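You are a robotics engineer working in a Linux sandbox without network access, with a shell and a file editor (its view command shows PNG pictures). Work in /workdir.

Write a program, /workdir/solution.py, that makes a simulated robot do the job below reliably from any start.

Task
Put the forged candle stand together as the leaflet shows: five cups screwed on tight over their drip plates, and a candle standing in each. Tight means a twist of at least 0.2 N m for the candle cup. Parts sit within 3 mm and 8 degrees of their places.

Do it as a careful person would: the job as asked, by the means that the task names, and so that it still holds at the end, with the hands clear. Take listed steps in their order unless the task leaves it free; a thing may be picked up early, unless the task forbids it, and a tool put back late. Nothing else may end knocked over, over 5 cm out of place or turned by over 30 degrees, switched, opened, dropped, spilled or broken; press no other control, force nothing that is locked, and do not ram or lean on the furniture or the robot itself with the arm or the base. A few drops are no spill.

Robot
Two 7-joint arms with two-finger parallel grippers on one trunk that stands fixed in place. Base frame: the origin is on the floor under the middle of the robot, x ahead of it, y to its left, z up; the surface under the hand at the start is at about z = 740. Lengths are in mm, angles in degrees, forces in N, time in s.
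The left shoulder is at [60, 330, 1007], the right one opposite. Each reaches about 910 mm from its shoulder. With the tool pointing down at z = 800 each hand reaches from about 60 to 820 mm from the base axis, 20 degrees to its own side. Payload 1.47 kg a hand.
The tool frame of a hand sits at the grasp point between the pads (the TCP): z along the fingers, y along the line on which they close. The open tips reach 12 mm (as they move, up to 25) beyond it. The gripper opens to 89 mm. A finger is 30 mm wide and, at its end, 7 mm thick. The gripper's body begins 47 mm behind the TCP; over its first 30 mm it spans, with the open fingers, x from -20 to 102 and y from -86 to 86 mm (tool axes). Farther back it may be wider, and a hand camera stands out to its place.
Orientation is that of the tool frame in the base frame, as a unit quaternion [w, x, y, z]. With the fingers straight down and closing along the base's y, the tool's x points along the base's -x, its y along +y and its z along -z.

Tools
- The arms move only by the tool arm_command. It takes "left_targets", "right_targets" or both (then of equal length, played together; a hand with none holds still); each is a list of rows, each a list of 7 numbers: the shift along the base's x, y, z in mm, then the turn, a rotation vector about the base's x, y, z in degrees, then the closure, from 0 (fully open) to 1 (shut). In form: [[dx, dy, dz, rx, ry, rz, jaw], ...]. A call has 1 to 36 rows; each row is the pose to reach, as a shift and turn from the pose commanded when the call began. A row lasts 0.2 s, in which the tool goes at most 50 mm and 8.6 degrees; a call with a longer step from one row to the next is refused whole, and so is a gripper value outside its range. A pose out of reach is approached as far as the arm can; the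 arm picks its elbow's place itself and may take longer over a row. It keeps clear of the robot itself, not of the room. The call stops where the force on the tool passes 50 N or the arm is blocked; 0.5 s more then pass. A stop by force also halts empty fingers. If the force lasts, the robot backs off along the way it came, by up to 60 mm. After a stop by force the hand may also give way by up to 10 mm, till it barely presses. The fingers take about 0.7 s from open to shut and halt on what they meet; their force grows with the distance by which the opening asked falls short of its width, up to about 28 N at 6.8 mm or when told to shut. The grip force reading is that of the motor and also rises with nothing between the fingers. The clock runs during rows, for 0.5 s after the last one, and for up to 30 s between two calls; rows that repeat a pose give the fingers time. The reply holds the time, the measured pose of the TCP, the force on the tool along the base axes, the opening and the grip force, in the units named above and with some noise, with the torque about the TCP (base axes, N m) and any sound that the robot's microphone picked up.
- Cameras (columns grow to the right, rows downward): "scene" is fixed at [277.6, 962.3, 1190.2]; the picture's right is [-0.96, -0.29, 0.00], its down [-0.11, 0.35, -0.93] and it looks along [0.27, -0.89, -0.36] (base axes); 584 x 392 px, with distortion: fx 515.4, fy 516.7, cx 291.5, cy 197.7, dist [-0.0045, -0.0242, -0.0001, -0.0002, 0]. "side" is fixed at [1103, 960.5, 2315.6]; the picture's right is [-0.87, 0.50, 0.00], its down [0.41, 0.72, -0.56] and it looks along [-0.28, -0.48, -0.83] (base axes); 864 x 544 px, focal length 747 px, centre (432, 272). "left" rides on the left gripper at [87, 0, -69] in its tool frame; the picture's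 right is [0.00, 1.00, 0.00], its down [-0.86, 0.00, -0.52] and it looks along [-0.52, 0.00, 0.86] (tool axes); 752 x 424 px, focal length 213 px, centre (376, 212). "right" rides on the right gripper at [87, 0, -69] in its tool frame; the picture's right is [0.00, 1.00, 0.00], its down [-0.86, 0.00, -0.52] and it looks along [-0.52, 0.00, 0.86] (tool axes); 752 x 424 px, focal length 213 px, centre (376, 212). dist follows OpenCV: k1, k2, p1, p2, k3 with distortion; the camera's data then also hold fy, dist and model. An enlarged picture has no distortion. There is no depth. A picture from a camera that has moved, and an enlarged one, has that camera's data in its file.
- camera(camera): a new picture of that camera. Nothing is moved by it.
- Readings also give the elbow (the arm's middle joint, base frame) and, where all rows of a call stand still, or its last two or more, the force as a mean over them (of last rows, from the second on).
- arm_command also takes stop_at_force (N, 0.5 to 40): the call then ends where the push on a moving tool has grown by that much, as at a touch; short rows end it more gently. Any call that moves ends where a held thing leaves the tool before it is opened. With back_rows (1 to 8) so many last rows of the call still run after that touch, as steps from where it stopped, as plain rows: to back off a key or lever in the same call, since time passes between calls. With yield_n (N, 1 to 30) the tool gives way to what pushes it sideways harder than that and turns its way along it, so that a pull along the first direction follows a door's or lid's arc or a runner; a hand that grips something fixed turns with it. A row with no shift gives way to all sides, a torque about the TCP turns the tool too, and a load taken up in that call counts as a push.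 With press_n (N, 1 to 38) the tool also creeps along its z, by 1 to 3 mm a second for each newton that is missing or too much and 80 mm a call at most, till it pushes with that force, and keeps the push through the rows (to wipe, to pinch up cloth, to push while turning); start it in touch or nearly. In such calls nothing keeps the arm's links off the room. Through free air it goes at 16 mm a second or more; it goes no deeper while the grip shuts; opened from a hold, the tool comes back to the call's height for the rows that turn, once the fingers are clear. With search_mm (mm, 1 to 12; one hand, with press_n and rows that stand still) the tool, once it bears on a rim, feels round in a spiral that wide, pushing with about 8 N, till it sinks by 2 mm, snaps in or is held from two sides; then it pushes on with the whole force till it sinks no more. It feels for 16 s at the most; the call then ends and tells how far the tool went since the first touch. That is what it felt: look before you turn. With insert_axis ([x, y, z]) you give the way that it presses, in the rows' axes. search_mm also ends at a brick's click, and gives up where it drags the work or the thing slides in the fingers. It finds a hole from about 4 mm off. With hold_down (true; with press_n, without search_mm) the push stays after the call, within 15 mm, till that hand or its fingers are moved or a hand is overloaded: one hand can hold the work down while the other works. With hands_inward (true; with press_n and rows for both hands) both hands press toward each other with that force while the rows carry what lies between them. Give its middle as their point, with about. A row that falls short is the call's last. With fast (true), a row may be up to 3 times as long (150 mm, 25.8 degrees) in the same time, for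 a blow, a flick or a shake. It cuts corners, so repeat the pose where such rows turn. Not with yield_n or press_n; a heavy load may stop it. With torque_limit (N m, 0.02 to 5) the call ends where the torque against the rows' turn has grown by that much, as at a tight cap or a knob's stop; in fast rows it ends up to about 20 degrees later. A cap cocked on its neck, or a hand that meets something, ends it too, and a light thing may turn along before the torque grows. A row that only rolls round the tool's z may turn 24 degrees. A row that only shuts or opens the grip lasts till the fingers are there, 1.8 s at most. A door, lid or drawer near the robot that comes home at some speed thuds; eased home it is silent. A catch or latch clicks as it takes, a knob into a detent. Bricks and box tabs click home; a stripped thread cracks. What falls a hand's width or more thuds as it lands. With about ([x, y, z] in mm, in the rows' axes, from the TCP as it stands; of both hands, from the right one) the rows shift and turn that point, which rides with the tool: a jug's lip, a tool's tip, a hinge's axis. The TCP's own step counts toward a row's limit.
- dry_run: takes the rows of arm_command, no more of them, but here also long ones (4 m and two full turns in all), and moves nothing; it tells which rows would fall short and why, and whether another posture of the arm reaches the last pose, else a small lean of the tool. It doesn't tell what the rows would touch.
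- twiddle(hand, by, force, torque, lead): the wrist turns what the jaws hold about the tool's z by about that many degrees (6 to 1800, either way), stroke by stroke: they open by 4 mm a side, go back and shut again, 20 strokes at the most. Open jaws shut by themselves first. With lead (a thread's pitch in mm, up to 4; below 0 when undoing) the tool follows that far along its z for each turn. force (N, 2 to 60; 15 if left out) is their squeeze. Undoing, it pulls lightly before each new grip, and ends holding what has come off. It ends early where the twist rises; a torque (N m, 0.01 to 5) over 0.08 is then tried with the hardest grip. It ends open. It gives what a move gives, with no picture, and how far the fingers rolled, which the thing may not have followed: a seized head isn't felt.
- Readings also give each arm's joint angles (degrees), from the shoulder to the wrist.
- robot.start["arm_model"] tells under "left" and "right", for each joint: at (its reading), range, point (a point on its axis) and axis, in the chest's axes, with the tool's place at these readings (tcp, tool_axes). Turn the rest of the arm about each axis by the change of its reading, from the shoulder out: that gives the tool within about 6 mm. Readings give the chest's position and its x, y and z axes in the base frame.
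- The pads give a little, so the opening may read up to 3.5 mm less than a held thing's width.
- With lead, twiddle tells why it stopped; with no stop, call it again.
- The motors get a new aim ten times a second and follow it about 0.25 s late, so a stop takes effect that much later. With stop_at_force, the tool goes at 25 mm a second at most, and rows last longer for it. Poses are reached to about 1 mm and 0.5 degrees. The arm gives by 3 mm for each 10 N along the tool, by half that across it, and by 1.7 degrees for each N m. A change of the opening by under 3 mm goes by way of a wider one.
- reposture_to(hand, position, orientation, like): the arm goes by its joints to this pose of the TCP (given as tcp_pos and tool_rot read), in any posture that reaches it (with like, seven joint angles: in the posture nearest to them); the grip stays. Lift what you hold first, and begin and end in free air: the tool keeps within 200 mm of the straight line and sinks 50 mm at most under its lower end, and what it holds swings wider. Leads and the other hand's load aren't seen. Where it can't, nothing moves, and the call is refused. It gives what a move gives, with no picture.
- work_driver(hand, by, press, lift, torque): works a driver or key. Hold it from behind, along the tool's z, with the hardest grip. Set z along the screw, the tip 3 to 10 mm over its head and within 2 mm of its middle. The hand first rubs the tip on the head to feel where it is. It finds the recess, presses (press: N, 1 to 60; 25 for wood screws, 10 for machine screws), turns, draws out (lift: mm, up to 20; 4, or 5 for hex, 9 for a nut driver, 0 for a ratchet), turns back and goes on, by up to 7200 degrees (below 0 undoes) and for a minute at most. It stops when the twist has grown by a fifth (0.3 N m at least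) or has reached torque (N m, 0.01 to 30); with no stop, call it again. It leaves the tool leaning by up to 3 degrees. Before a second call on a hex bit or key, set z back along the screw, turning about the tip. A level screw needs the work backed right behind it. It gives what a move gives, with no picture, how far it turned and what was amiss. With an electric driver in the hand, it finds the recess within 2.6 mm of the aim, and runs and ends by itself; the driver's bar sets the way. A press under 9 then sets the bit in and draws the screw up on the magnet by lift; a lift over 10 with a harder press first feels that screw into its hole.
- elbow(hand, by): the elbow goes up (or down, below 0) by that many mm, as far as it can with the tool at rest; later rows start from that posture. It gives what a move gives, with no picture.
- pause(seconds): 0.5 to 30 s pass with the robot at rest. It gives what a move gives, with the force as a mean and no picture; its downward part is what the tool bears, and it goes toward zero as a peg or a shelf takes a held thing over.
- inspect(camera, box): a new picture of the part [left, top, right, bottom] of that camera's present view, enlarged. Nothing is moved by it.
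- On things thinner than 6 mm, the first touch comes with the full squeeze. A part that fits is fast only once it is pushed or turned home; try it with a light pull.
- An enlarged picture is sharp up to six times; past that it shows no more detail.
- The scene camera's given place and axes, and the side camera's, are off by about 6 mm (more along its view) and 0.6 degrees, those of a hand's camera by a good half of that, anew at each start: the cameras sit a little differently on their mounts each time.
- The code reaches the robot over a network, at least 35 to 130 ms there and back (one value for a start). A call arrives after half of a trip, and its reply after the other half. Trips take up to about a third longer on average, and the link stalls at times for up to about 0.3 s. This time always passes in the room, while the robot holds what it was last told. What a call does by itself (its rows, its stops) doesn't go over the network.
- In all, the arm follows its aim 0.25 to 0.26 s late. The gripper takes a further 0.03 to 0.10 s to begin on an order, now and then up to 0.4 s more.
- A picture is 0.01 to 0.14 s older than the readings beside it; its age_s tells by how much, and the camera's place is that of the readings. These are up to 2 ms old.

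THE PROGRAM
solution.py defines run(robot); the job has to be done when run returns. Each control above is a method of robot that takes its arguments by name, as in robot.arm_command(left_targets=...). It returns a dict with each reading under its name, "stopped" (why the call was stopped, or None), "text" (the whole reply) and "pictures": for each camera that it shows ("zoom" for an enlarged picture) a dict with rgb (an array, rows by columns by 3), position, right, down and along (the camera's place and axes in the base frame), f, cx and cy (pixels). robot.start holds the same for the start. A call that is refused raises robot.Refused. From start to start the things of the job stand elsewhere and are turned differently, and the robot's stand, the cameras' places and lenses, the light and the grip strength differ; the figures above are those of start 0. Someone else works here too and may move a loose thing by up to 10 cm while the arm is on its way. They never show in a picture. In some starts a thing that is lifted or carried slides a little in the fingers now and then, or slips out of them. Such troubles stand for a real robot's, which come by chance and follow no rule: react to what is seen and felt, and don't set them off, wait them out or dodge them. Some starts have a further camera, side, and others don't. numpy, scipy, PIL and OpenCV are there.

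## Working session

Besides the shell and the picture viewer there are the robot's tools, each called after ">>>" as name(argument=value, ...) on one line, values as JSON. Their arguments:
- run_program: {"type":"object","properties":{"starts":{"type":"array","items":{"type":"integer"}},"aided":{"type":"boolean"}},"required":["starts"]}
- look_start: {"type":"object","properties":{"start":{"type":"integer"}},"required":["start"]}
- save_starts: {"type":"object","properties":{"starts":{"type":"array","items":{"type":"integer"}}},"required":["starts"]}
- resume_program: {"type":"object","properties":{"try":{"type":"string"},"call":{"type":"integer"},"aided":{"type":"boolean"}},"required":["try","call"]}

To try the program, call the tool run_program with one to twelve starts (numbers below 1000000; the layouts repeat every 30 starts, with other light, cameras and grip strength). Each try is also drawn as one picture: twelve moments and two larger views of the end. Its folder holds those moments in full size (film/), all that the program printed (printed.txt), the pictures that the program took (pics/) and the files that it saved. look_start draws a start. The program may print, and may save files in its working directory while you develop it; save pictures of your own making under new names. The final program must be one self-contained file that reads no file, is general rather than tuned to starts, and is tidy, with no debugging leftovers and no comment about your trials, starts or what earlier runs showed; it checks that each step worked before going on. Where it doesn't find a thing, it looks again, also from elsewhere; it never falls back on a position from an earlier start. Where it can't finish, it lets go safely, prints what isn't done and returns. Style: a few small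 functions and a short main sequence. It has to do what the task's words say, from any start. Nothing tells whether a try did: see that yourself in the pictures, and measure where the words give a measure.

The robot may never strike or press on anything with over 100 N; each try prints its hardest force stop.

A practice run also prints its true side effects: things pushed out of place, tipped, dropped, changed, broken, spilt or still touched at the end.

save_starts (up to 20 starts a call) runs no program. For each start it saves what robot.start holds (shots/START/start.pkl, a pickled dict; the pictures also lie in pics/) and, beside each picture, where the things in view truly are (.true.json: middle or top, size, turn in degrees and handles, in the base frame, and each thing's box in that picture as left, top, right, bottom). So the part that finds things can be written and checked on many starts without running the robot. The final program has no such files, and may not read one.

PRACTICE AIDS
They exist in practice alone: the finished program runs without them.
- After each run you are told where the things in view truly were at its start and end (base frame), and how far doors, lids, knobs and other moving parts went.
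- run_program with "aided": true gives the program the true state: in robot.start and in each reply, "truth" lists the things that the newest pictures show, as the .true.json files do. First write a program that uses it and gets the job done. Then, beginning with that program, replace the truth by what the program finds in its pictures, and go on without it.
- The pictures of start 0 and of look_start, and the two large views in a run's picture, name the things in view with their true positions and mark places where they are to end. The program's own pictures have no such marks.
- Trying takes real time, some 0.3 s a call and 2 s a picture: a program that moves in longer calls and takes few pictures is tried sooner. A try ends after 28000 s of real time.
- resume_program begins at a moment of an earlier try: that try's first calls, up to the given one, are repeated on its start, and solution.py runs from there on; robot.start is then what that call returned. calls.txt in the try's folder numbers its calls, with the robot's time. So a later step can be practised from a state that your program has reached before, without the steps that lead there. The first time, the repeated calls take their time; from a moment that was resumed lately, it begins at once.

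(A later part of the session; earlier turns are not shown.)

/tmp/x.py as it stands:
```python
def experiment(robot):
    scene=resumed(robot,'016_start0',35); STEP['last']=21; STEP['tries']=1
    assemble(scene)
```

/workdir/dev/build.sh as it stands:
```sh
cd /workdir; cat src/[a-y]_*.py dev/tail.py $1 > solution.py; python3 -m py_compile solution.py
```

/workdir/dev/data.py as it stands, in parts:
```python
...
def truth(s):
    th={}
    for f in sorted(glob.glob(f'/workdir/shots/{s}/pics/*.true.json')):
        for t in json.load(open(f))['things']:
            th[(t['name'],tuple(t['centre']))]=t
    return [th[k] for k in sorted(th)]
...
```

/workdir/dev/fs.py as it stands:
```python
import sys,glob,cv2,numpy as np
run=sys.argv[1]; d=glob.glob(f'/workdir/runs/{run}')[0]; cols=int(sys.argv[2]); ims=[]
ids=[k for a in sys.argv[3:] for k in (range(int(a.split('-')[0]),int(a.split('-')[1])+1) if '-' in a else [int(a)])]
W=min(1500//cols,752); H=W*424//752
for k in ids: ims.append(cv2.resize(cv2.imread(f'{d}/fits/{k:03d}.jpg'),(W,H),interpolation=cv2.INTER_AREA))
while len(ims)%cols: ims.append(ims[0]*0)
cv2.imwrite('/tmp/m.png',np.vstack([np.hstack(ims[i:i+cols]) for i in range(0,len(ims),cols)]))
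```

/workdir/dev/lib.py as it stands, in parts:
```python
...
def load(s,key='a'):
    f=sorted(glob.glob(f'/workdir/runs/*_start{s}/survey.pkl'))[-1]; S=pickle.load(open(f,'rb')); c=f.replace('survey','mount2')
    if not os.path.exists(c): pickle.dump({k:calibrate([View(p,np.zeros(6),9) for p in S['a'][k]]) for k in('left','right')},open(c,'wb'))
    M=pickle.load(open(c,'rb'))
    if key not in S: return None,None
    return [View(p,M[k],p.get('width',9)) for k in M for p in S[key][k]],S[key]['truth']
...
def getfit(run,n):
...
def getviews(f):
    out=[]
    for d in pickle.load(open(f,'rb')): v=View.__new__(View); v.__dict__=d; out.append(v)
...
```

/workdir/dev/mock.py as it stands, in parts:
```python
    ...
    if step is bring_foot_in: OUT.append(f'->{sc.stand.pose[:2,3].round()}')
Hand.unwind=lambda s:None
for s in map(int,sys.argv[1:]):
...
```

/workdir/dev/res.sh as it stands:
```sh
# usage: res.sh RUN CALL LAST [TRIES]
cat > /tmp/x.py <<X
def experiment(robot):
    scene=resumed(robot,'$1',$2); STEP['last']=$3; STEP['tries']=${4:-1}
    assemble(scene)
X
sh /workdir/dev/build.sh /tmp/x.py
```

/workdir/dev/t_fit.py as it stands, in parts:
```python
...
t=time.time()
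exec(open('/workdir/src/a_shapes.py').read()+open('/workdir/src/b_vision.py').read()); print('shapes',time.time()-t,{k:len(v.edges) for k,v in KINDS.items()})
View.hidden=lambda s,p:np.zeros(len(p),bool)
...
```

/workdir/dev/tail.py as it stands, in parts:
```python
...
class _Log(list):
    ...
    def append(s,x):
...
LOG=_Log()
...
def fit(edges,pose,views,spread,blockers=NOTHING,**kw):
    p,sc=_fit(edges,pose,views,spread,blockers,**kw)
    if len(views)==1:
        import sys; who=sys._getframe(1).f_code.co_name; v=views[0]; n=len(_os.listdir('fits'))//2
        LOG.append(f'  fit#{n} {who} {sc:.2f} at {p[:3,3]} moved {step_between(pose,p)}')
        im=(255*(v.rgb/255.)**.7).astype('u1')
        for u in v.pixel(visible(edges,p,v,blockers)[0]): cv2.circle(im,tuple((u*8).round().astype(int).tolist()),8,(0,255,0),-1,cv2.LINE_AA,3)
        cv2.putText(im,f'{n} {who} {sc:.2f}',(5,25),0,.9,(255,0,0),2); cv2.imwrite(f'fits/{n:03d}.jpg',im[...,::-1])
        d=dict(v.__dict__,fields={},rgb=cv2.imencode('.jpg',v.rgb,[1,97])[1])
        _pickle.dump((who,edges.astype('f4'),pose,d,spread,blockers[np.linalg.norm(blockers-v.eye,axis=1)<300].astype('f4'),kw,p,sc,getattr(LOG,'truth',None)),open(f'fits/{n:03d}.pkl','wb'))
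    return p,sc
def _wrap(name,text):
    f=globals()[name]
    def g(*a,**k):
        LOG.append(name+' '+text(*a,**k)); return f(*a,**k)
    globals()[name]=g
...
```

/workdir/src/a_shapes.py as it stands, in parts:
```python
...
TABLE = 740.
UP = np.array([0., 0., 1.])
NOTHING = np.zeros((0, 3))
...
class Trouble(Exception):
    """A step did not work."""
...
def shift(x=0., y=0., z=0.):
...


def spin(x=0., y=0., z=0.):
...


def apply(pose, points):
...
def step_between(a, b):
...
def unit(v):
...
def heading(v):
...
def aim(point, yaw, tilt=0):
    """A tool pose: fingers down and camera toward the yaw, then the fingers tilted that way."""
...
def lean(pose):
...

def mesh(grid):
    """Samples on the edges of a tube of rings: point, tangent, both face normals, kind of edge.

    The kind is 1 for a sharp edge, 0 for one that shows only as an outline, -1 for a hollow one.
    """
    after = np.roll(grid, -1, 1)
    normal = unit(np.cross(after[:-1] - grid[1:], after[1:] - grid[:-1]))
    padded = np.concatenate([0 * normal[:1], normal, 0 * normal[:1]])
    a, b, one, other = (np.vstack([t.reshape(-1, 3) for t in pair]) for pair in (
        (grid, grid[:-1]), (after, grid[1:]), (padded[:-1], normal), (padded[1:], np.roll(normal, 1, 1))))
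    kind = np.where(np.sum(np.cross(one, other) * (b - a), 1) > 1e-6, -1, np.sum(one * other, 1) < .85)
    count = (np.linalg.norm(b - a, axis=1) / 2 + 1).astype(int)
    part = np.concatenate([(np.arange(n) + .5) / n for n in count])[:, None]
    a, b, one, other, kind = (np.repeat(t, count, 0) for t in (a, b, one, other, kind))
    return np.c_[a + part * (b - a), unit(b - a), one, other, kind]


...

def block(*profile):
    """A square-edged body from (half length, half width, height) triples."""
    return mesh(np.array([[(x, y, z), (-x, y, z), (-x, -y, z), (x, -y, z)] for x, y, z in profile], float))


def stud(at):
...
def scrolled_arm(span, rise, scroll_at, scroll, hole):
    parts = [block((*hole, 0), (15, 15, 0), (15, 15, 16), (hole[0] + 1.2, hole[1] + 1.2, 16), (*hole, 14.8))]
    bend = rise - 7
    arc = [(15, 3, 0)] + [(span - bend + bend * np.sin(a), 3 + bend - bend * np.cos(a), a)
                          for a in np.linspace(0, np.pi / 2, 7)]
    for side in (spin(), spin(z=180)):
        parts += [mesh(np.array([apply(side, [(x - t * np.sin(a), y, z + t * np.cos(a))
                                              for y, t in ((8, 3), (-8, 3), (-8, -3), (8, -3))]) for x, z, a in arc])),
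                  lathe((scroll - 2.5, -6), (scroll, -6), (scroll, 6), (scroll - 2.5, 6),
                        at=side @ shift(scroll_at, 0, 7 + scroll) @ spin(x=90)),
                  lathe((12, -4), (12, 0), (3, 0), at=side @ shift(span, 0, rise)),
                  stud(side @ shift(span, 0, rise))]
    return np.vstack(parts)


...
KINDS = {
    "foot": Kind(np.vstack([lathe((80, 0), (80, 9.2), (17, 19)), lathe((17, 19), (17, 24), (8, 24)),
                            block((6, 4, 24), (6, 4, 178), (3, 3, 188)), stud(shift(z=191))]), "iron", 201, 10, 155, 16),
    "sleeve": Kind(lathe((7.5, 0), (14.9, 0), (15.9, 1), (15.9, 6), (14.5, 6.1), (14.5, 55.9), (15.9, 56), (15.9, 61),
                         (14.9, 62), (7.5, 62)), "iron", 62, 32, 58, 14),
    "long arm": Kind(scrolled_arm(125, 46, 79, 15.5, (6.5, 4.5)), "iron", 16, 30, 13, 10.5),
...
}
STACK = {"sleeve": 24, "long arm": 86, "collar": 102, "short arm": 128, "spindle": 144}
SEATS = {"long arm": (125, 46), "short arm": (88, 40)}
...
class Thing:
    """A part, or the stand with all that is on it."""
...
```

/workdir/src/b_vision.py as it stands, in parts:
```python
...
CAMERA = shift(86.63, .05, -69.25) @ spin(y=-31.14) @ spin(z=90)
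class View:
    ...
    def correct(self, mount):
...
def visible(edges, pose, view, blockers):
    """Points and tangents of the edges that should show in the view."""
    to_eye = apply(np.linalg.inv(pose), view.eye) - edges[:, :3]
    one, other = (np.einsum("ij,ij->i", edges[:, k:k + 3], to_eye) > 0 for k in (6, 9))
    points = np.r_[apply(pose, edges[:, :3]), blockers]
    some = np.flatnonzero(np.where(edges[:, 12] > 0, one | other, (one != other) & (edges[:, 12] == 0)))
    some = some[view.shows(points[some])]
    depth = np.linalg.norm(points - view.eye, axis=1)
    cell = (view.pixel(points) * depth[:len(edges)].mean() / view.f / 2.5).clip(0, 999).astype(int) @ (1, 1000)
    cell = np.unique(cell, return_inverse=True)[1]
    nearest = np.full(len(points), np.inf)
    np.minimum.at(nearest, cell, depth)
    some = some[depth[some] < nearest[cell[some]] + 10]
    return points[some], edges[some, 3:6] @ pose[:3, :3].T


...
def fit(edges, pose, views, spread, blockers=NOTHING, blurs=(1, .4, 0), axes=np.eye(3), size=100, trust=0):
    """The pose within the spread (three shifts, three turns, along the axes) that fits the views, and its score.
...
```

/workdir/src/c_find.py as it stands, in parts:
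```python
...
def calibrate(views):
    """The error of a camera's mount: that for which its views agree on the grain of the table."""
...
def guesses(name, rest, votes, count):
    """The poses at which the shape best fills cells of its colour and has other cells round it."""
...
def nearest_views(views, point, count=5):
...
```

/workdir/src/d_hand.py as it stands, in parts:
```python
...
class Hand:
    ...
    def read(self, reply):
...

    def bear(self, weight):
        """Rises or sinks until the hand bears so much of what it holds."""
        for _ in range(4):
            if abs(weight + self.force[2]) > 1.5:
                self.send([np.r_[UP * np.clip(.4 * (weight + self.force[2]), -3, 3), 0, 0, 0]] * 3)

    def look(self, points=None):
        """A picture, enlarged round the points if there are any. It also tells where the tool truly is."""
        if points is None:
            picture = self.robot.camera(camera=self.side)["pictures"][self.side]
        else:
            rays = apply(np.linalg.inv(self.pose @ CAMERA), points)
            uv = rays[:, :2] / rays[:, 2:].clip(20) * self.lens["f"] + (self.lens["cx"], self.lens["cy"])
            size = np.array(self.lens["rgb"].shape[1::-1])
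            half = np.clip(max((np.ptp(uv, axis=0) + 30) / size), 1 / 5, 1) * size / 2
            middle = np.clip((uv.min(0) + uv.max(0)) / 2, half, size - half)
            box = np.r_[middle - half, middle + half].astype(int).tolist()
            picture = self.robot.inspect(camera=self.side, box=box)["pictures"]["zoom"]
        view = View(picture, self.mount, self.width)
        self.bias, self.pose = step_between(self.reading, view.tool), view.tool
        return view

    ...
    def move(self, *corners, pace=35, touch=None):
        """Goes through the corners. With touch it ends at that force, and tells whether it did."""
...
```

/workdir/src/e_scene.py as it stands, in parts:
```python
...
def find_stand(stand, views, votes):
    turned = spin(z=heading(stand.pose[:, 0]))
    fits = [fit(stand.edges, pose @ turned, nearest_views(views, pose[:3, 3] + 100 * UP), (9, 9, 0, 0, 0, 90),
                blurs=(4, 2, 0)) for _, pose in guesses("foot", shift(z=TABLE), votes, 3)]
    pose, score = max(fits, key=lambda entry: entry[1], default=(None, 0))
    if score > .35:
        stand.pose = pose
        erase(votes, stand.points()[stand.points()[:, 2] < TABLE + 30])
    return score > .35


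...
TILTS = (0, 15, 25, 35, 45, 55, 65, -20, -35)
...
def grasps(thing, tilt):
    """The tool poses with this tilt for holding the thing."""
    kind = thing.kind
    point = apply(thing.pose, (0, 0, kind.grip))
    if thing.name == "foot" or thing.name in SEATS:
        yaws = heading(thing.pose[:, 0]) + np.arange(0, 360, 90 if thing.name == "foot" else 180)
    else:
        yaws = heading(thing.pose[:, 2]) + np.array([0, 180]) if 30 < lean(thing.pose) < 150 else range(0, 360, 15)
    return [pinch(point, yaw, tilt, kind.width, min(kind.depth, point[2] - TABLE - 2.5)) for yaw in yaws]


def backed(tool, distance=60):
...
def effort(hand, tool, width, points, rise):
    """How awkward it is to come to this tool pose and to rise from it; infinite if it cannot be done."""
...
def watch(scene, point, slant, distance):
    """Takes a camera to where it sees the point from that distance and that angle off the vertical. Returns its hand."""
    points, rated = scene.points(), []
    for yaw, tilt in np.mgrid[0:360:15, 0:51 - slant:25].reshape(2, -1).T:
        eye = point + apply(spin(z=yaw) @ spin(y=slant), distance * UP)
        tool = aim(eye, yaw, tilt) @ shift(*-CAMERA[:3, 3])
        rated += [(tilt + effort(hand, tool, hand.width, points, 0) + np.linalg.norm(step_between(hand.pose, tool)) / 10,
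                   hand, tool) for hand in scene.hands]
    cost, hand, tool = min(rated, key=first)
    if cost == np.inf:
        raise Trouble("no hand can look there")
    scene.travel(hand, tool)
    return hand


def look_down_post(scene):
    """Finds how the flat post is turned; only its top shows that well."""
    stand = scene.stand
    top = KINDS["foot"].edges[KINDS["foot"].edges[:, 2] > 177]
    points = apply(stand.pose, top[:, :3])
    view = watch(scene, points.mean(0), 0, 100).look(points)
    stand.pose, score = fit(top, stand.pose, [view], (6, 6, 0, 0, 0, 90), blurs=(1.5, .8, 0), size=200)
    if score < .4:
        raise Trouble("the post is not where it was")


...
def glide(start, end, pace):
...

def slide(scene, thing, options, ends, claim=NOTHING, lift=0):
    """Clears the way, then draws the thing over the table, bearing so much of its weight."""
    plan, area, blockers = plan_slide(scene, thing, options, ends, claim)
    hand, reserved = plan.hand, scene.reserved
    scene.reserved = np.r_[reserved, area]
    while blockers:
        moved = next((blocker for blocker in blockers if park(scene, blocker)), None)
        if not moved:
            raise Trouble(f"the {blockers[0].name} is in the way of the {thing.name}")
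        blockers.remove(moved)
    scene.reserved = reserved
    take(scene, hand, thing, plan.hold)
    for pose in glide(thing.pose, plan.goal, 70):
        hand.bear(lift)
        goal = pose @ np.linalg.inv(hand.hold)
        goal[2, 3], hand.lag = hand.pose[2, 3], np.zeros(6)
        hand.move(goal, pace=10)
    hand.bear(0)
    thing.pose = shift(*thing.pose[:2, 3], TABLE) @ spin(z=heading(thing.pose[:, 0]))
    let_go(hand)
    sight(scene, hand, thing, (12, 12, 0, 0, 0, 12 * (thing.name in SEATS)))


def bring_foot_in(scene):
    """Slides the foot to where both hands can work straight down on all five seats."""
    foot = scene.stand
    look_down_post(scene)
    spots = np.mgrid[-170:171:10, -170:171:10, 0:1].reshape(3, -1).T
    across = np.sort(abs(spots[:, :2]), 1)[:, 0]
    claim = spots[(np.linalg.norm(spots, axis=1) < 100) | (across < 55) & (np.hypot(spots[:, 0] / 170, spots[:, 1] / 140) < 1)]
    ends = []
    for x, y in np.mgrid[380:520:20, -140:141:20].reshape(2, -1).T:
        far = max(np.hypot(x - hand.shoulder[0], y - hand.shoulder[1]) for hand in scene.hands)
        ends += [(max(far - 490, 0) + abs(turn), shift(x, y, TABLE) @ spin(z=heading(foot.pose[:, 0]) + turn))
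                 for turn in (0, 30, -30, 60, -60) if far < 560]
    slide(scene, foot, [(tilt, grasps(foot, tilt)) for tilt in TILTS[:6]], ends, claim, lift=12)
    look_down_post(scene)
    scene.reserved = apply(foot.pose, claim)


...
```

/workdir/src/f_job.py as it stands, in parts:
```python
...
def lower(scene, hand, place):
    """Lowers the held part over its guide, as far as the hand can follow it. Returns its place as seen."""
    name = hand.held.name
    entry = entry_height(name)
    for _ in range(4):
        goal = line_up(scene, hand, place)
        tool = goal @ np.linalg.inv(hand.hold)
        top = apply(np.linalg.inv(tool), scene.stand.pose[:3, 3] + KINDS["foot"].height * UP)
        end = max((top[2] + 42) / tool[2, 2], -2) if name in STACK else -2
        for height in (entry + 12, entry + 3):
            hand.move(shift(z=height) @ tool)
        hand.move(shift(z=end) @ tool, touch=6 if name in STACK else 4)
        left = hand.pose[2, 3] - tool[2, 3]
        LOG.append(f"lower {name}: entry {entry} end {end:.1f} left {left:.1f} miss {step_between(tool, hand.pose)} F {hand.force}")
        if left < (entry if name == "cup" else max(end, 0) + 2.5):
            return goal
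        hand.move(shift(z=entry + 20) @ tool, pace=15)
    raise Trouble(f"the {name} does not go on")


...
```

View /tmp/m.png

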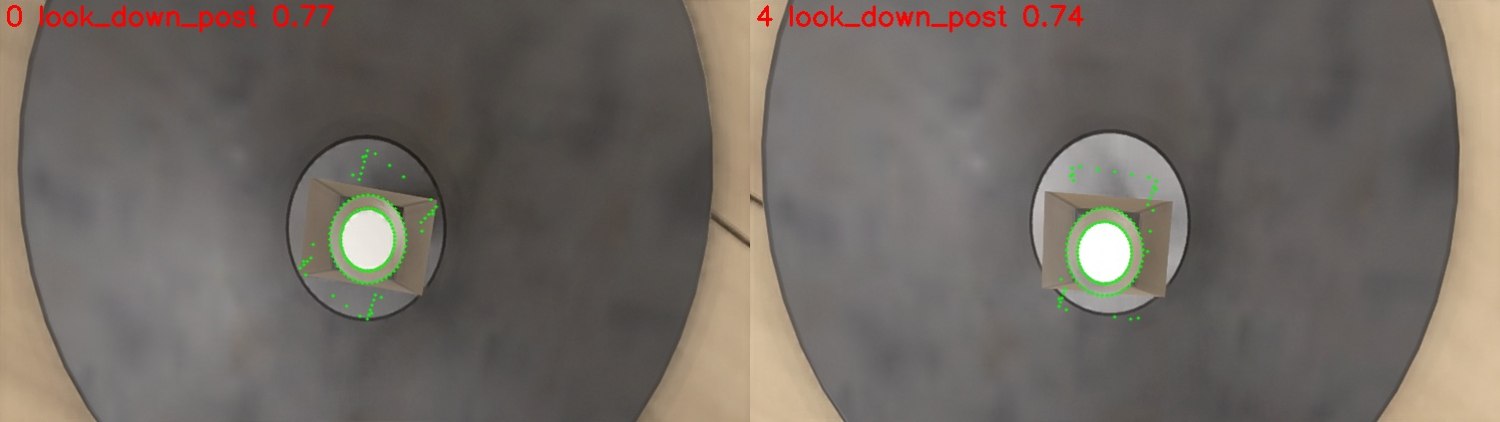

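```bash
cd /workdir && python3 - <<'E'
def sub(f,a,b):
    s=open(f).read(); assert a in s,(f,a); open(f,'w').write(s.replace(a,b,1))
open('src/b_vision.py','a').write('''

def fit_turned(edges, pose, views, spread, blurs):
    """The fit of an upright shape that looks the same from both ends, however it is turned."""
    return max((fit(edges, pose @ spin(z=turn), views, (spread, spread, 0, 0, 0, 10), blurs=blurs, size=50)
                for turn in range(-90, 90, 15)), key=itemgetter(1))
''')
sub('src/a_shapes.py','def mesh(grid):','def mesh(grid, spacing=2):')
sub('src/a_shapes.py','axis=1) / 2 + 1).astype(int)','axis=1) / spacing + 1).astype(int)')
sub('src/a_shapes.py','def block(*profile):','def block(*profile, spacing=2):')
sub('src/a_shapes.py','for x, y, z in profile], float))','for x, y, z in profile], float), spacing)')
sub('src/a_shapes.py','STACK = {','POST_TOP = block((6, 4, 178), (3.6, 3, 184), spacing=.3)\nSTACK = {')
sub('src/e_scene.py','''    top = KINDS["foot"].edges[KINDS["foot"].edges[:, 2] > 177]
    points = apply(stand.pose, top[:, :3])
    view = watch(scene, points.mean(0), 0, 100).look(points)
    stand.pose, score = fit(top, stand.pose, [view], (6, 6, 0, 0, 0, 90), blurs=(1.5, .8, 0), size=200)
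    if score < .4:
        raise Trouble("the post is not where it was")
''','''    points = apply(stand.pose, POST_TOP[:, :3])
    view = watch(scene, points.mean(0), 0, 100).look(points)
    pose, _ = fit(stud(shift(z=191)), stand.pose, [view], (7, 7, 0, 0, 0, 0), blurs=(1.5, .8, 0))
    pose, score = fit_turned(POST_TOP[POST_TOP[:, 2] == 178], pose, [view], .5, (.3, 0))
    if score < .4:
        raise Trouble("the post is not where it was")
    stand.pose = pose
''')
sub('src/a_shapes.py','POST_TOP = block((6, 4, 178), (3.6, 3, 184), spacing=.3)','POST_TOP = block((6, 4, 178), (3, 3, 188), spacing=.3)')
E
cat > /tmp/t.py <<'E'
exec(open('/workdir/dev/lib.py').read())
ims=[]
for n in (0,4):
    e,pose,v,sp,bl,kw,p,sc,tr=getfit('017*',n)
    pose,s=fit(stud(shift(z=191)),pose,[v],(7,7,0,0,0,0),blurs=(1.5,.8,0)); E=POST_TOP[POST_TOP[:,2]==178]
    print([round(fit(E,pose@spin(z=t),[v],(.5,.5,0,0,0,10),blurs=(.3,0),size=50)[1],2) for t in range(-90,90,15)])
    p,s2=fit_turned(E,pose,[v],.5,(.3,0)); print(s,s2,p[:3,3]-pose[:3,3],heading(p[:,0]),[(t['centre'],t.get('turn',t.get('yaw'))) for t in tr if 'foot' in t['name']] or tr[:1])
E
python3 /tmp/t.py; python3 -c "
import sys; sys.path.insert(0,'dev'); from data import *
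print([t for t in truth(0) if 'foot' in t['name']]); print([[round(c) for c in t['centre'][:2]] for s in range(30) for t in truth(s) if 'foot' in t['name']])"
```

```text
[np.float64(0.27), np.float64(0.95), np.float64(0.95), np.float64(0.22), np.float64(0.12), np.float64(0.12), np.float64(0.1), np.float64(0.11), np.float64(0.07), np.float64(0.14), np.float64(0.12), np.float64(0.11)]
1.0371910730997722 0.9464663337258732 [ 0.05 -0.01  0.  ] -68.35931864634036 [([687.0, 2.0, 840.0], -68.0)]
[np.float64(1.19), np.float64(0.47), np.float64(0.06), np.float64(0.2), np.float64(0.25), np.float64(0.26), np.float64(0.2), np.float64(0.22), np.float64(0.23), np.float64(0.21), np.float64(0.09), np.float64(0.4)]
1.0142545700073242 1.1942621118882124 [-0.02  0.01  0.  ] -63.563518486313065 [([402.0, -75.0, 840.0], -64.0)]
[{'name': 'candle stand foot', 'centre': [687.0, 2.0, 840.0], 'size': [160.0, 160.0, 201.0], 'yaw': -68.0, 'tilt': 0, 'foot_top_z': [740.0, 940.0], 'box': [352, 226, 416, 301]}]
[[687, 2], [791, 110], [652, 157], [687, 111], [653, 112], [676, 1], [754, 64], [586, 27], [704, -42], [737, -33], [440, 169], [454, -36], [700, 20], [647, 151], [684, -4], [680, -9], [502, 154], [622, 75], [686, 176], [739, -21], [801, 124], [628, 19], [628, 50], [510, -155], [701, -93], [611, 6], [723, 71], [708, 38], [616, -55], [722, -5]]
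```

```bash
cd /workdir && python3 - <<'E'
def sub(f,a,b):
    s=open(f).read(); assert a in s,(f,a); open(f,'w').write(s.replace(a,b,1))
E='src/e_scene.py'
sub(E,'''    for yaw, tilt in np.mgrid[0:360:15, 0:51 - slant:25].reshape(2, -1).T:
        eye = point + apply(spin(z=yaw) @ spin(y=slant), distance * UP)
        tool = aim(eye, yaw, tilt) @ shift(*-CAMERA[:3, 3])
        rated += [(tilt + effort(hand, tool, hand.width, points, 0) + np.linalg.norm(step_between(hand.pose, tool)) / 10,
                   hand, tool) for hand in scene.hands]
''','''    for yaw, tilt, more in np.mgrid[0:360:15, 0:51 - slant:25, 0:101:50].reshape(3, -1).T:
        eye = point + apply(spin(z=yaw) @ spin(y=slant), (distance + more) * UP)
        tool = aim(eye, yaw, tilt) @ shift(*-CAMERA[:3, 3])
        rated += [(tilt + more / 5 + np.linalg.norm(step_between(hand.pose, tool)) / 10
                   + effort(hand, tool, hand.width, points, 0), hand, tool) for hand in scene.hands]
''')
sub(E,'''    if thing.name == "foot" or thing.name in SEATS:
        yaws = heading(thing.pose[:, 0]) + np.arange(0, 360, 90 if thing.name == "foot" else 180)
''','''    if thing.name in SEATS:
        yaws = heading(thing.pose[:, 0]) + np.array([0, 180])
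''')
sub(E,'''    slide(scene, foot, [(tilt, grasps(foot, tilt)) for tilt in TILTS[:6]], ends, claim, lift=12)
''','''    options = [(-tilt / 2, [backed(aim(apply(foot.pose, (0, 0, foot.kind.height - 50 / np.cos(np.radians(tilt)))),
                                       heading(foot.pose[:, 0]) + yaw, tilt), 10) for yaw in range(0, 360, 90)])
               for tilt in (55, 45)]        # held any higher, it would tip
    slide(scene, foot, options, ends, claim)
''')
sub(E,'''claim=NOTHING, lift=0):
    """Clears the way, then draws the thing over the table, bearing so much of its weight."""''','''claim):
    """Clears the way, then draws the thing over the table."""''')
sub(E,'''    for pose in glide(thing.pose, plan.goal, 70):
        hand.bear(lift)
        goal = pose @ np.linalg.inv(hand.hold)
        goal[2, 3], hand.lag = hand.pose[2, 3], np.zeros(6)
        hand.move(goal, pace=10)
    hand.bear(0)
''','''    hand.move(*(pose @ np.linalg.inv(hand.hold) for pose in glide(thing.pose, plan.goal, 10)))
''')
s=open('src/d_hand.py').read(); i=s.index('    def bear'); j=s.index('    def look'); open('src/d_hand.py','w').write(s[:i]+s[j:])
sub(E,'''    turned = spin(z=heading(stand.pose[:, 0]))
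    fits = [fit(stand.edges, pose @ turned, nearest_views(views, pose[:3, 3] + 100 * UP), (9, 9, 0, 0, 0, 90),
                blurs=(4, 2, 0)) for _, pose in guesses("foot", shift(z=TABLE), votes, 3)]
''','''    turned = spin(z=heading(stand.pose[:, 0]))
    fits = [fit_turned(stand.edges, pose @ turned, nearest_views(views, pose[:3, 3] + 100 * UP), 9, (4, 2, 0))
            for _, pose in guesses("foot", shift(z=TABLE), votes, 3)]
''')
E
sed -i 's/^Hand.unwind=lambda s:None/Hand.unwind=lambda s:None\ndef look_down_post(sc): watch(sc,sc.stand.pose[:3,3]+183*UP,0,100); T=[t for t in truth(s) if "foot" in t["name"]][0]; sc.stand.pose=sc.stand.pose if sc.stand.pose[0,3]%20<.01 or getattr(sc,"seen",0) else shift(*sc.stand.pose[:3,3])@spin(z=T["yaw"]); sc.seen=1\nfrom data import truth/' dev/mock.py
sh dev/res.sh 016_start0 35 21; (python3 dev/mock.py 0 2 4 6 8 10 > /tmp/mock_a.txt 2>&1 &) ; python3 dev/mock.py 1 3 5 7 9 11 > /tmp/mock_b.txt 2>&1; sleep 20; cat /tmp/mock_a.txt /tmp/mock_b.txt
```

```text
0 430s 292 calls cpu 46: cupL0 >park footL55 ->[ 380. -120.] sleeL45 longL0 collL0 shorL0 spinL0 platR0 platR0 platR0 platR0 platR0 cupR0 cupR0 cupR0 cupR0 cupR25 >park cupR0 candR0 candL0 candL0 candL0 TROUBLE no candle in sight
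2 433s 293 calls cpu 43: footR55 ->[380.  80.] sleeL0 longL15 longL25 collL0 shorL0 spinL0 platL15 platR0 platR0 platR15 platR0 cupR0 (room -8) cupR0 cupR0 cupR0 cupR0 candL0 candL0 candL0 candL0 candL0
4 428s 285 calls cpu 45: footL45 ->[400.  -0.] sleeL0 longL0 collL0 shorL0 spinL15 platR0 platR0 platR15 platR0 platR0 cupR0 cupR0 cupR0 cupR0 cupR0 candL0 candL0 candL0 candL0 candL0
6 436s 304 calls cpu 38: cupL0 >park collL0 >park footL45 ->[380.  40.] sleeL15 longL15 collL0 shorL0 spinL0 platL0 platR0 platR0 platR0 platR0 cupR0 cupR0 cupR0 cupR0 cupR0 candL0 candL0 candL0 candL0 candL0
8 480s 328 calls cpu 48: sleeR0 >park collR0 >park cupL0 >park footR45 ->[420.  80.] sleeR0 longL0 collL0 shorL15 shorL25 spinL0 platR0 platR0 platR0 platR25 platR0 cupR0 cupR0 cupR0 cupL0 cupL0 candL0 candL0 candL0 candL0 candL0
10 454s 308 calls cpu 46: cupL0 >park footR55 ->[380.  80.] sleeL25 longL15 collL0 shorL0 spinL0 platR0 platR0 platR15 platR25 platR0 cupR0 cupL0 cupL0 cupL0 cupL20 >park cupL0 candL0 candL0 candL0 candL0 candL0
1 487s 328 calls cpu 51: sleeL0 >park cupR0 >park cupR0 >park footL45 ->[420.   0.] sleeL0 longL25 longL25 collL0 shorL0 spinL0 platR0 platR0 platR35 platR0 platR20 cupR0 cupR0 cupR0 cupR0 cupR0 candR0 candR0 candL0 candL0 candL0
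3 464s 322 calls cpu 47: cupL0 >park cupL0 >park cupL0 >park footL45 ->[380.  20.] sleeL0 longL35 collL0 shorL25 shorL25 spinL0 platR0 platR0 platR0 platR15 platR0 cupR0 cupL0 cupL0 cupL0 cupL0 candL0 candL0 candL0 candL0 candL0
5 470s 327 calls cpu 55: sleeL0 >park cupL0 >park footL55 ->[420. -80.] sleeL0 longL25 longL25 collL15 shorL0 spinL0 platR0 platR0 platR15 platR0 platR15 cupR0 (room -8) cupR0 cupR0 cupR0 cupR20 >park cupR0 candL0 candL0 candL0 candL0 candL0
7 428s 299 calls cpu 41: cupL0 >park footL55 ->[380. -20.] sleeL15 longL25 longL15 collL0 shorL0 spinL0 platL0 platR0 platR0 platR0 platR0 cupR0 cupR0 cupR0 cupR0 cupR0 candR15 candR0 candR0 candL0 candL0
9 510s 341 calls cpu 58: collR0 >park cupR0 >park cupL0 >park cupL0 >park footR55 ->[400. -20.] sleeL0 longL25 collR0 shorL0 spinL0 platR0 platR0 platR0 platR0 platR0 cupR0 cupR0 cupL0 cupL0 cupL20 >park cupL0 candL0 candL0 candL0 candL0 candL0
11 444s 311 calls cpu 41: footR55 ->[380. -40.] sleeL15 longL15 longL0 collL0 shorL0 spinL0 platR0 platR0 platR0 platR0 platR0 cupR0 cupR0 cupR0 cupR15 >park cupR0 cupR15 >park cupR0 candR0 candL0 candL0 candL0 candL0
```

>>> resume_program(try="016_start0", call=35, aided=true)

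```text
start 0: the program ran to its end; ended at 186 s after 64 calls; force stops 0; side effects: cs long is still touched; picture: runs/018_start0/film.png
truly, at the start (base frame, mm): candle stand foot middle [687.0, 2.0, 840.0], turned -68.0 degrees; twisted sleeve middle [898.0, 204.0, 771.0], turned 28.0 degrees; long scrolled arm middle [771.0, 278.0, 768.0], turned -87.0 degrees; brass collar middle [511.0, 71.0, 753.0], turned -136.0 degrees; short scrolled arm middle [679.0, 440.0, 765.0], turned 91.0 degrees; bright spindle middle [688.0, 252.0, 763.0], turned 15.0 degrees; drip plate middle [585.0, -196.0, 760.0], turned -60.0 degrees; candle middle [521.0, 377.0, 791.0], turned -88.0 degrees; drip plate middle [631.0, -274.0, 760.0], turned -60.0 degrees; candle middle [523.0, 321.0, 791.0], turned -88.0 degrees; drip plate middle [676.0, -351.0, 760.0], turned -60.0 degrees; candle middle [525.0, 265.0, 791.0], turned -88.0 degrees; drip plate middle [677.0, -195.0, 760.0], turned -60.0 degrees; candle middle [527.0, 209.0, 791.0], turned -88.0 degrees; drip plate middle [722.0, -272.0, 760.0], turned -60.0 degrees; candle middle [529.0, 153.0, 791.0], turned -88.0 degrees
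truly, at the end (base frame, mm): candle stand foot middle [381.0, -121.0, 840.0], turned -39.0 degrees; twisted sleeve middle [381.0, -120.0, 795.0], turned -10.0 degrees; long scrolled arm middle [378.0, -121.0, 996.0], turned -39.0 degrees; brass collar middle [511.0, 71.0, 753.0], turned -136.0 degrees; short scrolled arm middle [679.0, 440.0, 765.0], turned 91.0 degrees; bright spindle middle [688.0, 252.0, 763.0], turned 15.0 degrees; drip plate middle [585.0, -196.0, 760.0], turned -60.0 degrees; candle middle [521.0, 377.0, 791.0], turned -88.0 degrees; drip plate middle [631.0, -274.0, 760.0], turned -60.0 degrees; candle middle [523.0, 321.0, 791.0], turned -88.0 degrees; drip plate middle [676.0, -351.0, 760.0], turned -60.0 degrees; candle middle [525.0, 265.0, 791.0], turned -88.0 degrees; drip plate middle [677.0, -195.0, 760.0], turned -60.0 degrees; candle middle [527.0, 209.0, 791.0], turned -88.0 degrees; drip plate middle [722.0, -272.0, 760.0], turned -60.0 degrees; candle middle [529.0, 153.0, 791.0], turned -88.0 degrees
crash
```

```bash
cd /workdir && cut -c1-320 runs/018_start0/log.txt | tail -n +4; grep -E 'c(5[4-9]|6[0-2])\]' runs/018_start0/moves.txt | cut -c1-200; n=$(ls runs/018_start0/fits/*.jpg | wc -l); python3 dev/fs.py 018* 2 $((n-4))-$((n-1))
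```

```text
[68s c38]   fit#2 <genexpr> 1.04 at [688.9   2.  740. ] moved [ 0.  -0.   0.   0.   0.   5.2]
[68s c38]   fit#3 <genexpr> 1.04 at [688.9   2.  740. ] moved [ 0.  -0.   0.   0.   0.  -9.9]
[68s c38]   fit#4 <genexpr> 0.23 at [689.1   1.5 740. ] moved [ 0.2 -0.5  0.   0.   0.  -9.9]
[68s c38]   fit#5 <genexpr> 0.14 at [688.7   2.1 740. ] moved [-0.2  0.1  0.   0.   0.  -3.9]
[68s c38]   fit#6 <genexpr> 0.14 at [688.8   2.1 740. ] moved [-0.1  0.1  0.   0.   0.  -9.1]
[68s c38]   fit#7 <genexpr> 0.23 at [688.9   2.1 740. ] moved [-0.   0.1  0.   0.   0.  -4.6]
[68s c38]   fit#8 <genexpr> 0.20 at [689.2   1.6 740. ] moved [ 0.3 -0.4  0.   0.   0.  -2.2]
[68s c38]   fit#9 <genexpr> 0.18 at [689.4   1.9 740. ] moved [ 0.5 -0.1  0.   0.   0.  10. ]
[68s c38]   fit#10 <genexpr> 0.22 at [689.2   2.  740. ] moved [ 0.3 -0.   0.   0.   0.   0.5]
[68s c38]   fit#11 <genexpr> 0.17 at [688.7   2.5 740. ] moved [ -0.3   0.5   0.    0.    0.  -10. ]
[68s c38]   fit#12 <genexpr> 0.13 at [688.4   2.5 740. ] moved [-0.5  0.5  0.   0.   0.   1.3]
[68s c38] take cup right [518.5 -13.1 778.7] yaw 30 tilt 0
[76s c41]   fit#13 sight 0.95 at [519.2 -13.1 740. ] moved [0.7 0.  0.  0.  0.  0. ]
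[82s c45] put_down cup at [370. 114. 740.]
[89s c50] take foot left [681.3  -1.1 859.6] yaw 22 tilt 55
[102s c56]   fit#14 sight 0.91 at [687.    2.1 740. ] moved [-1.9  0.1  0.   0.   0.   0. ]
[117s c64]   fit#15 sight 1.12 at [ 380.2 -120.7  740. ] moved [0.8 1.8 0.  0.  0.  0. ]
[121s c66]   fit#16 look_down_post 0.73 at [ 380.4 -120.3  740. ] moved [0.1 0.4 0.  0.  0.  0. ]
[121s c66]   fit#17 <genexpr> 0.19 at [ 380.6 -120.3  740. ] moved [0.2 0.1 0.  0.  0.  3.9]
[121s c66]   fit#18 <genexpr> 0.16 at [ 380.8 -120.   740. ] moved [0.4 0.3 0.  0.  0.  7.1]
[121s c66]   fit#19 <genexpr> 0.15 at [ 380.7 -120.8  740. ] moved [ 0.3 -0.5  0.   0.   0.   5.1]
[121s c66]   fit#20 <genexpr> 0.16 at [ 380.7 -120.8  740. ] moved [ 0.4 -0.5  0.   0.   0.  -3.7]
[121s c66]   fit#21 <genexpr> 0.13 at [ 380.3 -119.9  740. ] moved [-0.1  0.4  0.   0.   0.  10. ]
[121s c66]   fit#22 <genexpr> 0.39 at [ 380.6 -120.2  740. ] moved [ 0.2  0.1  0.   0.   0.  10. ]
[121s c66]   fit#23 <genexpr> 1.34 at [ 380.5 -120.3  740. ] moved [0.1 0.  0.  0.  0.  0.2]
[121s c66]   fit#24 <genexpr> 0.42 at [ 380.6 -120.2  740. ] moved [  0.2   0.2   0.    0.    0.  -10. ]
[121s c66]   fit#25 <genexpr> 0.13 at [ 379.9 -119.9  740. ] moved [-0.5  0.5  0.   0.   0.   1.1]
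[121s c66]   fit#26 <genexpr> 0.11 at [ 379.9 -120.   740. ] moved [-0.5  0.3  0.   0.   0.  10. ]
[121s c66]   fit#27 <genexpr> 0.17 at [ 380.  -120.3  740. ] moved [-0.3  0.1  0.   0.   0.   4.5]
[121s c66]   fit#28 <genexpr> 0.16 at [ 380.1 -120.4  740. ] moved [-0.3 -0.1  0.   0.   0.  -8.8]
[121s c66] == 1 mount sleeve cpu 9
[121s c66] take sleeve left [891.9 205.5 812.3] yaw -15 tilt 45
[130s c70]   fit#29 sight 0.90 at [897.3 204.3 740. ] moved [-0.7  0.5  0.   0.   0.   0. ]
[141s c76]   fit#30 check_hold 0.98 at [ 381.4 -122.1  968.2] moved [ 1.6 -2.4 -1.4 -2.7 -1.6  0.4]
[141s c76]   fit#31 line_up 0.98 at [ 380.  -120.7  740.3] moved [-0.5 -0.4  0.3  0.   0.   0. ]
[148s c79] lower sleeve: entry 177 end 40.7 left 93.2 miss [-0.1 -1.2 93.2 -0.2 -0.2  0.1] F [ 0.   0.1 -1.2]
[151s c82]   fit#32 check_hold 1.02 at [ 381.9 -121.4  969.6] moved [ 1.2 -1.6  0.2 -1.6 -1.2  0.5]
[151s c82]   fit#33 line_up 0.73 at [ 380.8 -120.5  740.4] moved [ 0.3 -0.2  0.4  0.   0.   0. ]
[159s c85] lower sleeve: entry 177 end 43.3 left 43.5 miss [ 0.3  0.5 43.5  0.2  0.   0.1] F [-0.4 -0.5 -2.5]
[166s c89]   fit#34 mount 0.70 at [ 381.  -120.1  764.7] moved [0.2 0.4 0.3 0.  0.  0. ]
[166s c89] mounted sleeve: score 0.70 off [0.2 0.4 0.3 0.  0.  0. ]
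[166s c89] == 2 mount long arm cpu 12
[166s c89] take long arm left [770.3 277.9 767.1] yaw -87 tilt 0
[175s c93]   fit#35 sight 0.76 at [770.7 277.9 740. ] moved [ 0.3 -0.   0.   0.   0.  -0.3]
[186s c99]   fit#36 check_hold 0.76 at [ 378.9 -120.6  969.3] moved [ 0.4  0.2  0.7  0.6 -0.1  0.3]
[186s c99]   fit#37 line_up 0.35 at [ 381.1 -120.6  740.7] moved [ 0.6 -0.3  0.7  0.   0.   0. ]
[186s c99] CRASH Traceback (most recent call last): | line 1244, in run | line 1249, in experiment | line 1160, in assemble | line 1228, in insist | line 1111, in mount | line 1081, in lower | line 1069, in line_up | <run_path>.Trouble: the stand is not where it was
[186s c99] end cpu 13
[101s c54] left n=1 [-0.1 -0.7 -0.1  0.1  0.  -0.1  0.9] -> [636.0, -19.1, 892.6] w=8.8 F=[0.0, -0.2, -0.4] T=[0.0, 0.01, 0.0] q=[-87 -60 113 102   0  24  76] 
[102s c55] left n=1 [0.  0.  0.  0.  0.  0.  0.7] -> [636.0, -19.0, 892.7] w=27.8 F=[0.8, -0.1, -0.3] T=[0.0, -0.02, -0.01] q=[-87 -60 113 102   0  24  76] 
[103s c57] left n=1 [ 13.    6.3 -11.1   0.1   0.1   0.5   0.7] -> [648.2, -13.6, 882.2] w=27.8 F=[0.0, 0.1, 0.1] T=[0.0, -0.02, 0.0] q=[-89 -61 115 100   1  23  76] 
[105s c58] left n=2 [ 30.6  12.3 -22.8   0.1   0.   -0.1   0.7] -> [678.1, -0.7, 858.9] w=27.8 F=[-0.8, -0.5, 0.0] T=[-0.03, -0.01, 0.04] q=[-96 -65 117  96   2  21  75] 
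[107s c59] left n=1 [0. 0. 0. 0. 0. 0. 1.] -> [678.4, -1.4, 858.9] w=11.8 F=[1.1, -2.3, 0.4] T=[-0.15, 0.06, 0.05] q=[-96 -65 117  96   2  21  75] 
[112s c60] left n=22 [-198.2  -81.1   -0.6   -0.1   -0.    19.8    1. ] -> [486.9, -74.2, 858.5] w=11.8 F=[10.2, 3.8, -0.1] T=[0.0, -0.13, -0.04] q=[-72 -67 112  93   5  60  96] 
[115s c61] left n=12 [-113.   -52.9    0.4   -0.2    0.1    9.7    1. ] -> [373.3, -129.6, 858.6] w=11.8 F=[7.6, 5.3, -0.9] T=[0.16, 0.03, -0.21] q=[-68 -70 114  76   9  84 107] 
[116s c62] left n=1 [0.  0.  0.  0.  0.  0.  0.7] -> [373.3, -129.5, 858.6] w=27.6 F=[0.2, -0.1, 0.4] T=[-0.01, 0.03, 0.01] q=[-68 -70 114  76   9  84 107] 
```

View /tmp/m.png

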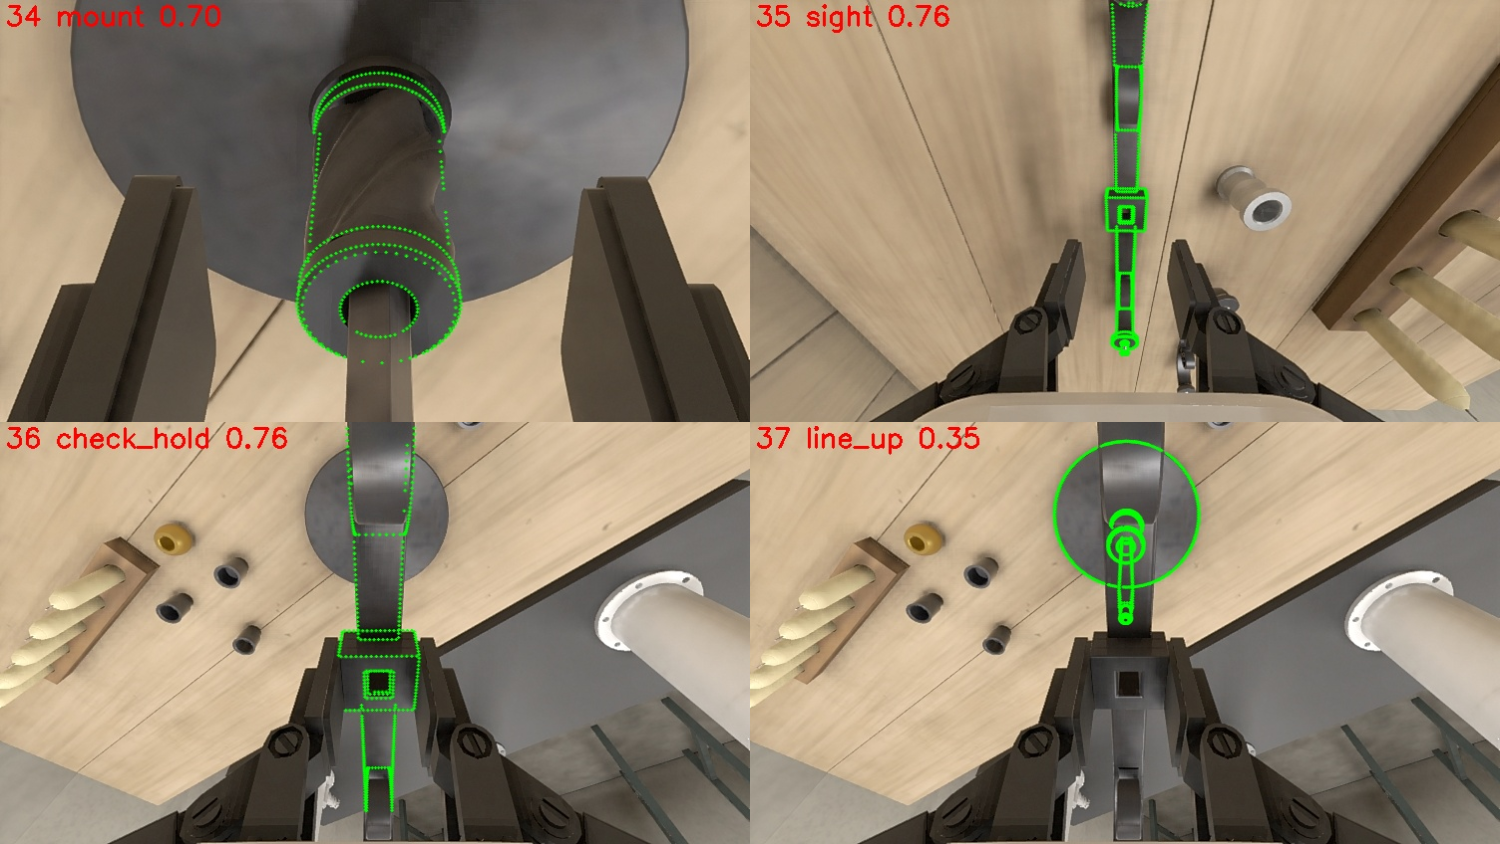

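```bash
cd /workdir && cat > /tmp/t.py <<'E'
exec(open('/workdir/dev/lib.py').read())
for n in (29,30,32):
    e,pose,v,sp,bl,kw,p,sc,tr=getfit('018*',n); c=apply(p,(0,0,31)); c0=apply(pose,(0,0,31))
    print(n,c0,round(lean(pose),1),c,round(lean(p),1),[(t['centre'],t['tilt']) for t in tr if 'sleeve' in t['name']])
for c in (35,100,167,197,229):
    V=getviews(f'/workdir/runs/016_start0/views_{c}.pkl'); V=V[-14:]
    for vs in (V[:7],V[7:]):
        for v in vs: v.correct(np.zeros(6))
        print(c,calibrate(vs),end='  ')
    print()
print(pickle.load(open('/workdir/runs/016_start0/mount2.pkl','rb')) if os.path.exists('/workdir/runs/016_start0/mount2.pkl') else pickle.load(open(sorted(glob.glob('/workdir/runs/*_start0/mount2.pkl'))[-1],'rb')))
print([h[:2] for h in pickle.load(open('/workdir/runs/018_start0/state_89.pkl','rb'))['hands']])
E
python3 /tmp/t.py
```

```text
29 [898.04 203.81 771.  ] 0.0 [897.33 204.33 771.  ] 0.0 [([898.0, 204.0, 771.0], 0)]
30 [ 379.89 -119.63 1000.6 ] 0.0 [ 380.6  -120.61  999.17] 3.0 [([381.0, -120.0, 998.0], 2)]
32 [ 380.9  -119.82 1000.4 ] 0.0 [ 381.45 -120.6  1000.64] 1.5 [([381.0, -120.0, 999.0], 1)]
35 [-1.25 -0.2   1.36  0.18  0.03 -0.24]  35 [ 1.37 -1.2  -1.46  0.43  0.14 -0.22]  
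100 [-0.92 -0.09  1.31  0.2  -0.01 -0.22]  100 [ 1.43 -1.44 -1.23  0.42  0.14 -0.23]  
167 [-0.86 -0.17  1.59  0.25 -0.01 -0.28]  167 [ 1.44 -1.6  -1.84  0.43  0.13 -0.16]  
197 [-0.99 -0.1   1.41  0.2  -0.01 -0.2 ]  197 [ 0.9  -0.84 -1.19  0.47  0.18 -0.25]  
229 [-1.18 -0.12  1.66  0.2   0.02 -0.21]  229 [ 0.86 -1.67 -1.52  0.41  0.2  -0.22]  
{'left': array([-0.58, -0.44,  1.67,  0.2 , -0.04, -0.18]), 'right': array([ 1.37, -1.44, -1.33,  0.42,  0.15, -0.2 ])}
[(array([-1.25, -0.2 ,  1.36,  0.18,  0.03, -0.24]), array([ 0.15,  0.28, -0.32,  0.02, -0.02, -0.06])), (array([ 1.37, -1.2 , -1.46,  0.43,  0.14, -0.22]), array([ 0.84,  0.15, -0.17, -0.08, -0.05, -0.08]))]
```

```bash
cd /workdir && python3 - <<'E'
def sub(f,a,b):
    s=open(f).read(); assert a in s,(f,a); open(f,'w').write(s.replace(a,b,1))
sub('src/b_vision.py','''    points = np.r_[apply(pose, edges[:, :3]), blockers]
''','''    points = apply(pose, edges[:, :3])
''')
sub('src/b_vision.py','depth[:len(edges)].mean()','depth.mean()')
sub('src/b_vision.py','''    return points[some], edges[some, 3:6] @ pose[:3, :3].T
''','''    if len(blockers):
        steps = np.minimum(np.arange(12, 300, 2.5), depth[some, None])
        rays = points[some, None] + unit(view.eye - points[some])[:, None] * steps[..., None]
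        some = some[~np.isin(*(np.floor(p / 4.5).astype(int) @ (1, 1000, 1000000) for p in (rays, blockers))).any(1)]
    return points[some], edges[some, 3:6] @ pose[:3, :3].T
''')
sub('src/a_shapes.py','''                                              for y, t in ((8, 3), (-8, 3), (-8, -3), (8, -3))]) for x, z, a in arc])),''','''                                              for y, t in section]) for x, z, a in arc])),''')
sub('src/a_shapes.py','''    bend = rise - 7
''','''    bend, section = rise - 7, ((8, 3), (4, 3), (0, 3), (-4, 3), (-8, 3), (-8, -3), (8, -3))
''')
sub('src/a_shapes.py','''[block((*hole, 0), (15, 15, 0), (15, 15, 16), (hole[0] + 1.2, hole[1] + 1.2, 16), (*hole, 14.8))]''','''[block((*hole, 0), (15, 15, 0), (15, 15, 16), (11, 11, 16), (hole[0] + 1.2, hole[1] + 1.2, 16), (*hole, 14.8))]''')
sub('src/f_job.py','''        hand.move(shift(z=end) @ tool, touch=6 if name in STACK else 4)
        left = hand.pose[2, 3] - tool[2, 3]
''','''        left = entry + 3
        while True:                         # a part that rubs on its guide may be stopped on the way
            touched = hand.move(shift(z=end - left) @ (tool if left > entry else hand.pose) @ np.eye(4) if left <= entry else shift(z=end) @ tool, touch=6 if name in STACK else 4)
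            before, left = left, hand.pose[2, 3] - tool[2, 3]
            if not touched or left > before - 6 or left < max(end, 0) + 2.5:
                break
''')
sub('src/f_job.py','''hand.move(shift(z=end - left) @ (tool if left > entry else hand.pose) @ np.eye(4) if left <= entry else shift(z=end) @ tool, touch=6 if name in STACK else 4)''','''hand.move(shift(z=end - left) @ (hand.pose if left < entry else shift(z=left) @ tool), touch=6 if name in STACK else 4)''')
sub('dev/tail.py',"if len(views)==1:\n        import sys; who=sys._getframe(1).f_code.co_name;","import sys; who=sys._getframe(1).f_code.co_name\n    if len(views)==1 and who!='<genexpr>':\n       ")
sub('dev/tail.py',"def _wrap(",'''_ft=fit_turned
def fit_turned(e,p,v,*a):
    r=_ft(e,p,v,*a)
    if len(v)==1: LOG.append(f'  turned {r[1]:.2f} yaw {heading(r[0][:,0]):.1f}')
    return r
def _wrap(''')
E
cat > /tmp/t.py <<'E'
exec(open('/workdir/dev/lib.py').read())
e,pose,v,sp,bl,kw,p,sc,tr=getfit('018*',36); arm=Thing('long arm',p)
e,pose,v,sp,bl,kw,p,sc,tr=getfit('018*',37); t=time.time()
p,sc=fit(e,pose,[v],sp,arm.points(),**kw); print(p[:3,3],sc,time.time()-t,len(visible(e,p,v,arm.points())[0]),len(visible(e,p,v,NOTHING)[0]))
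E
python3 /tmp/t.py; sh dev/res.sh 018_start0 89 21
```

```text
[ 380.98 -120.58  740.66] 1.3643484115600586 0.2181861400604248 225 1050
```

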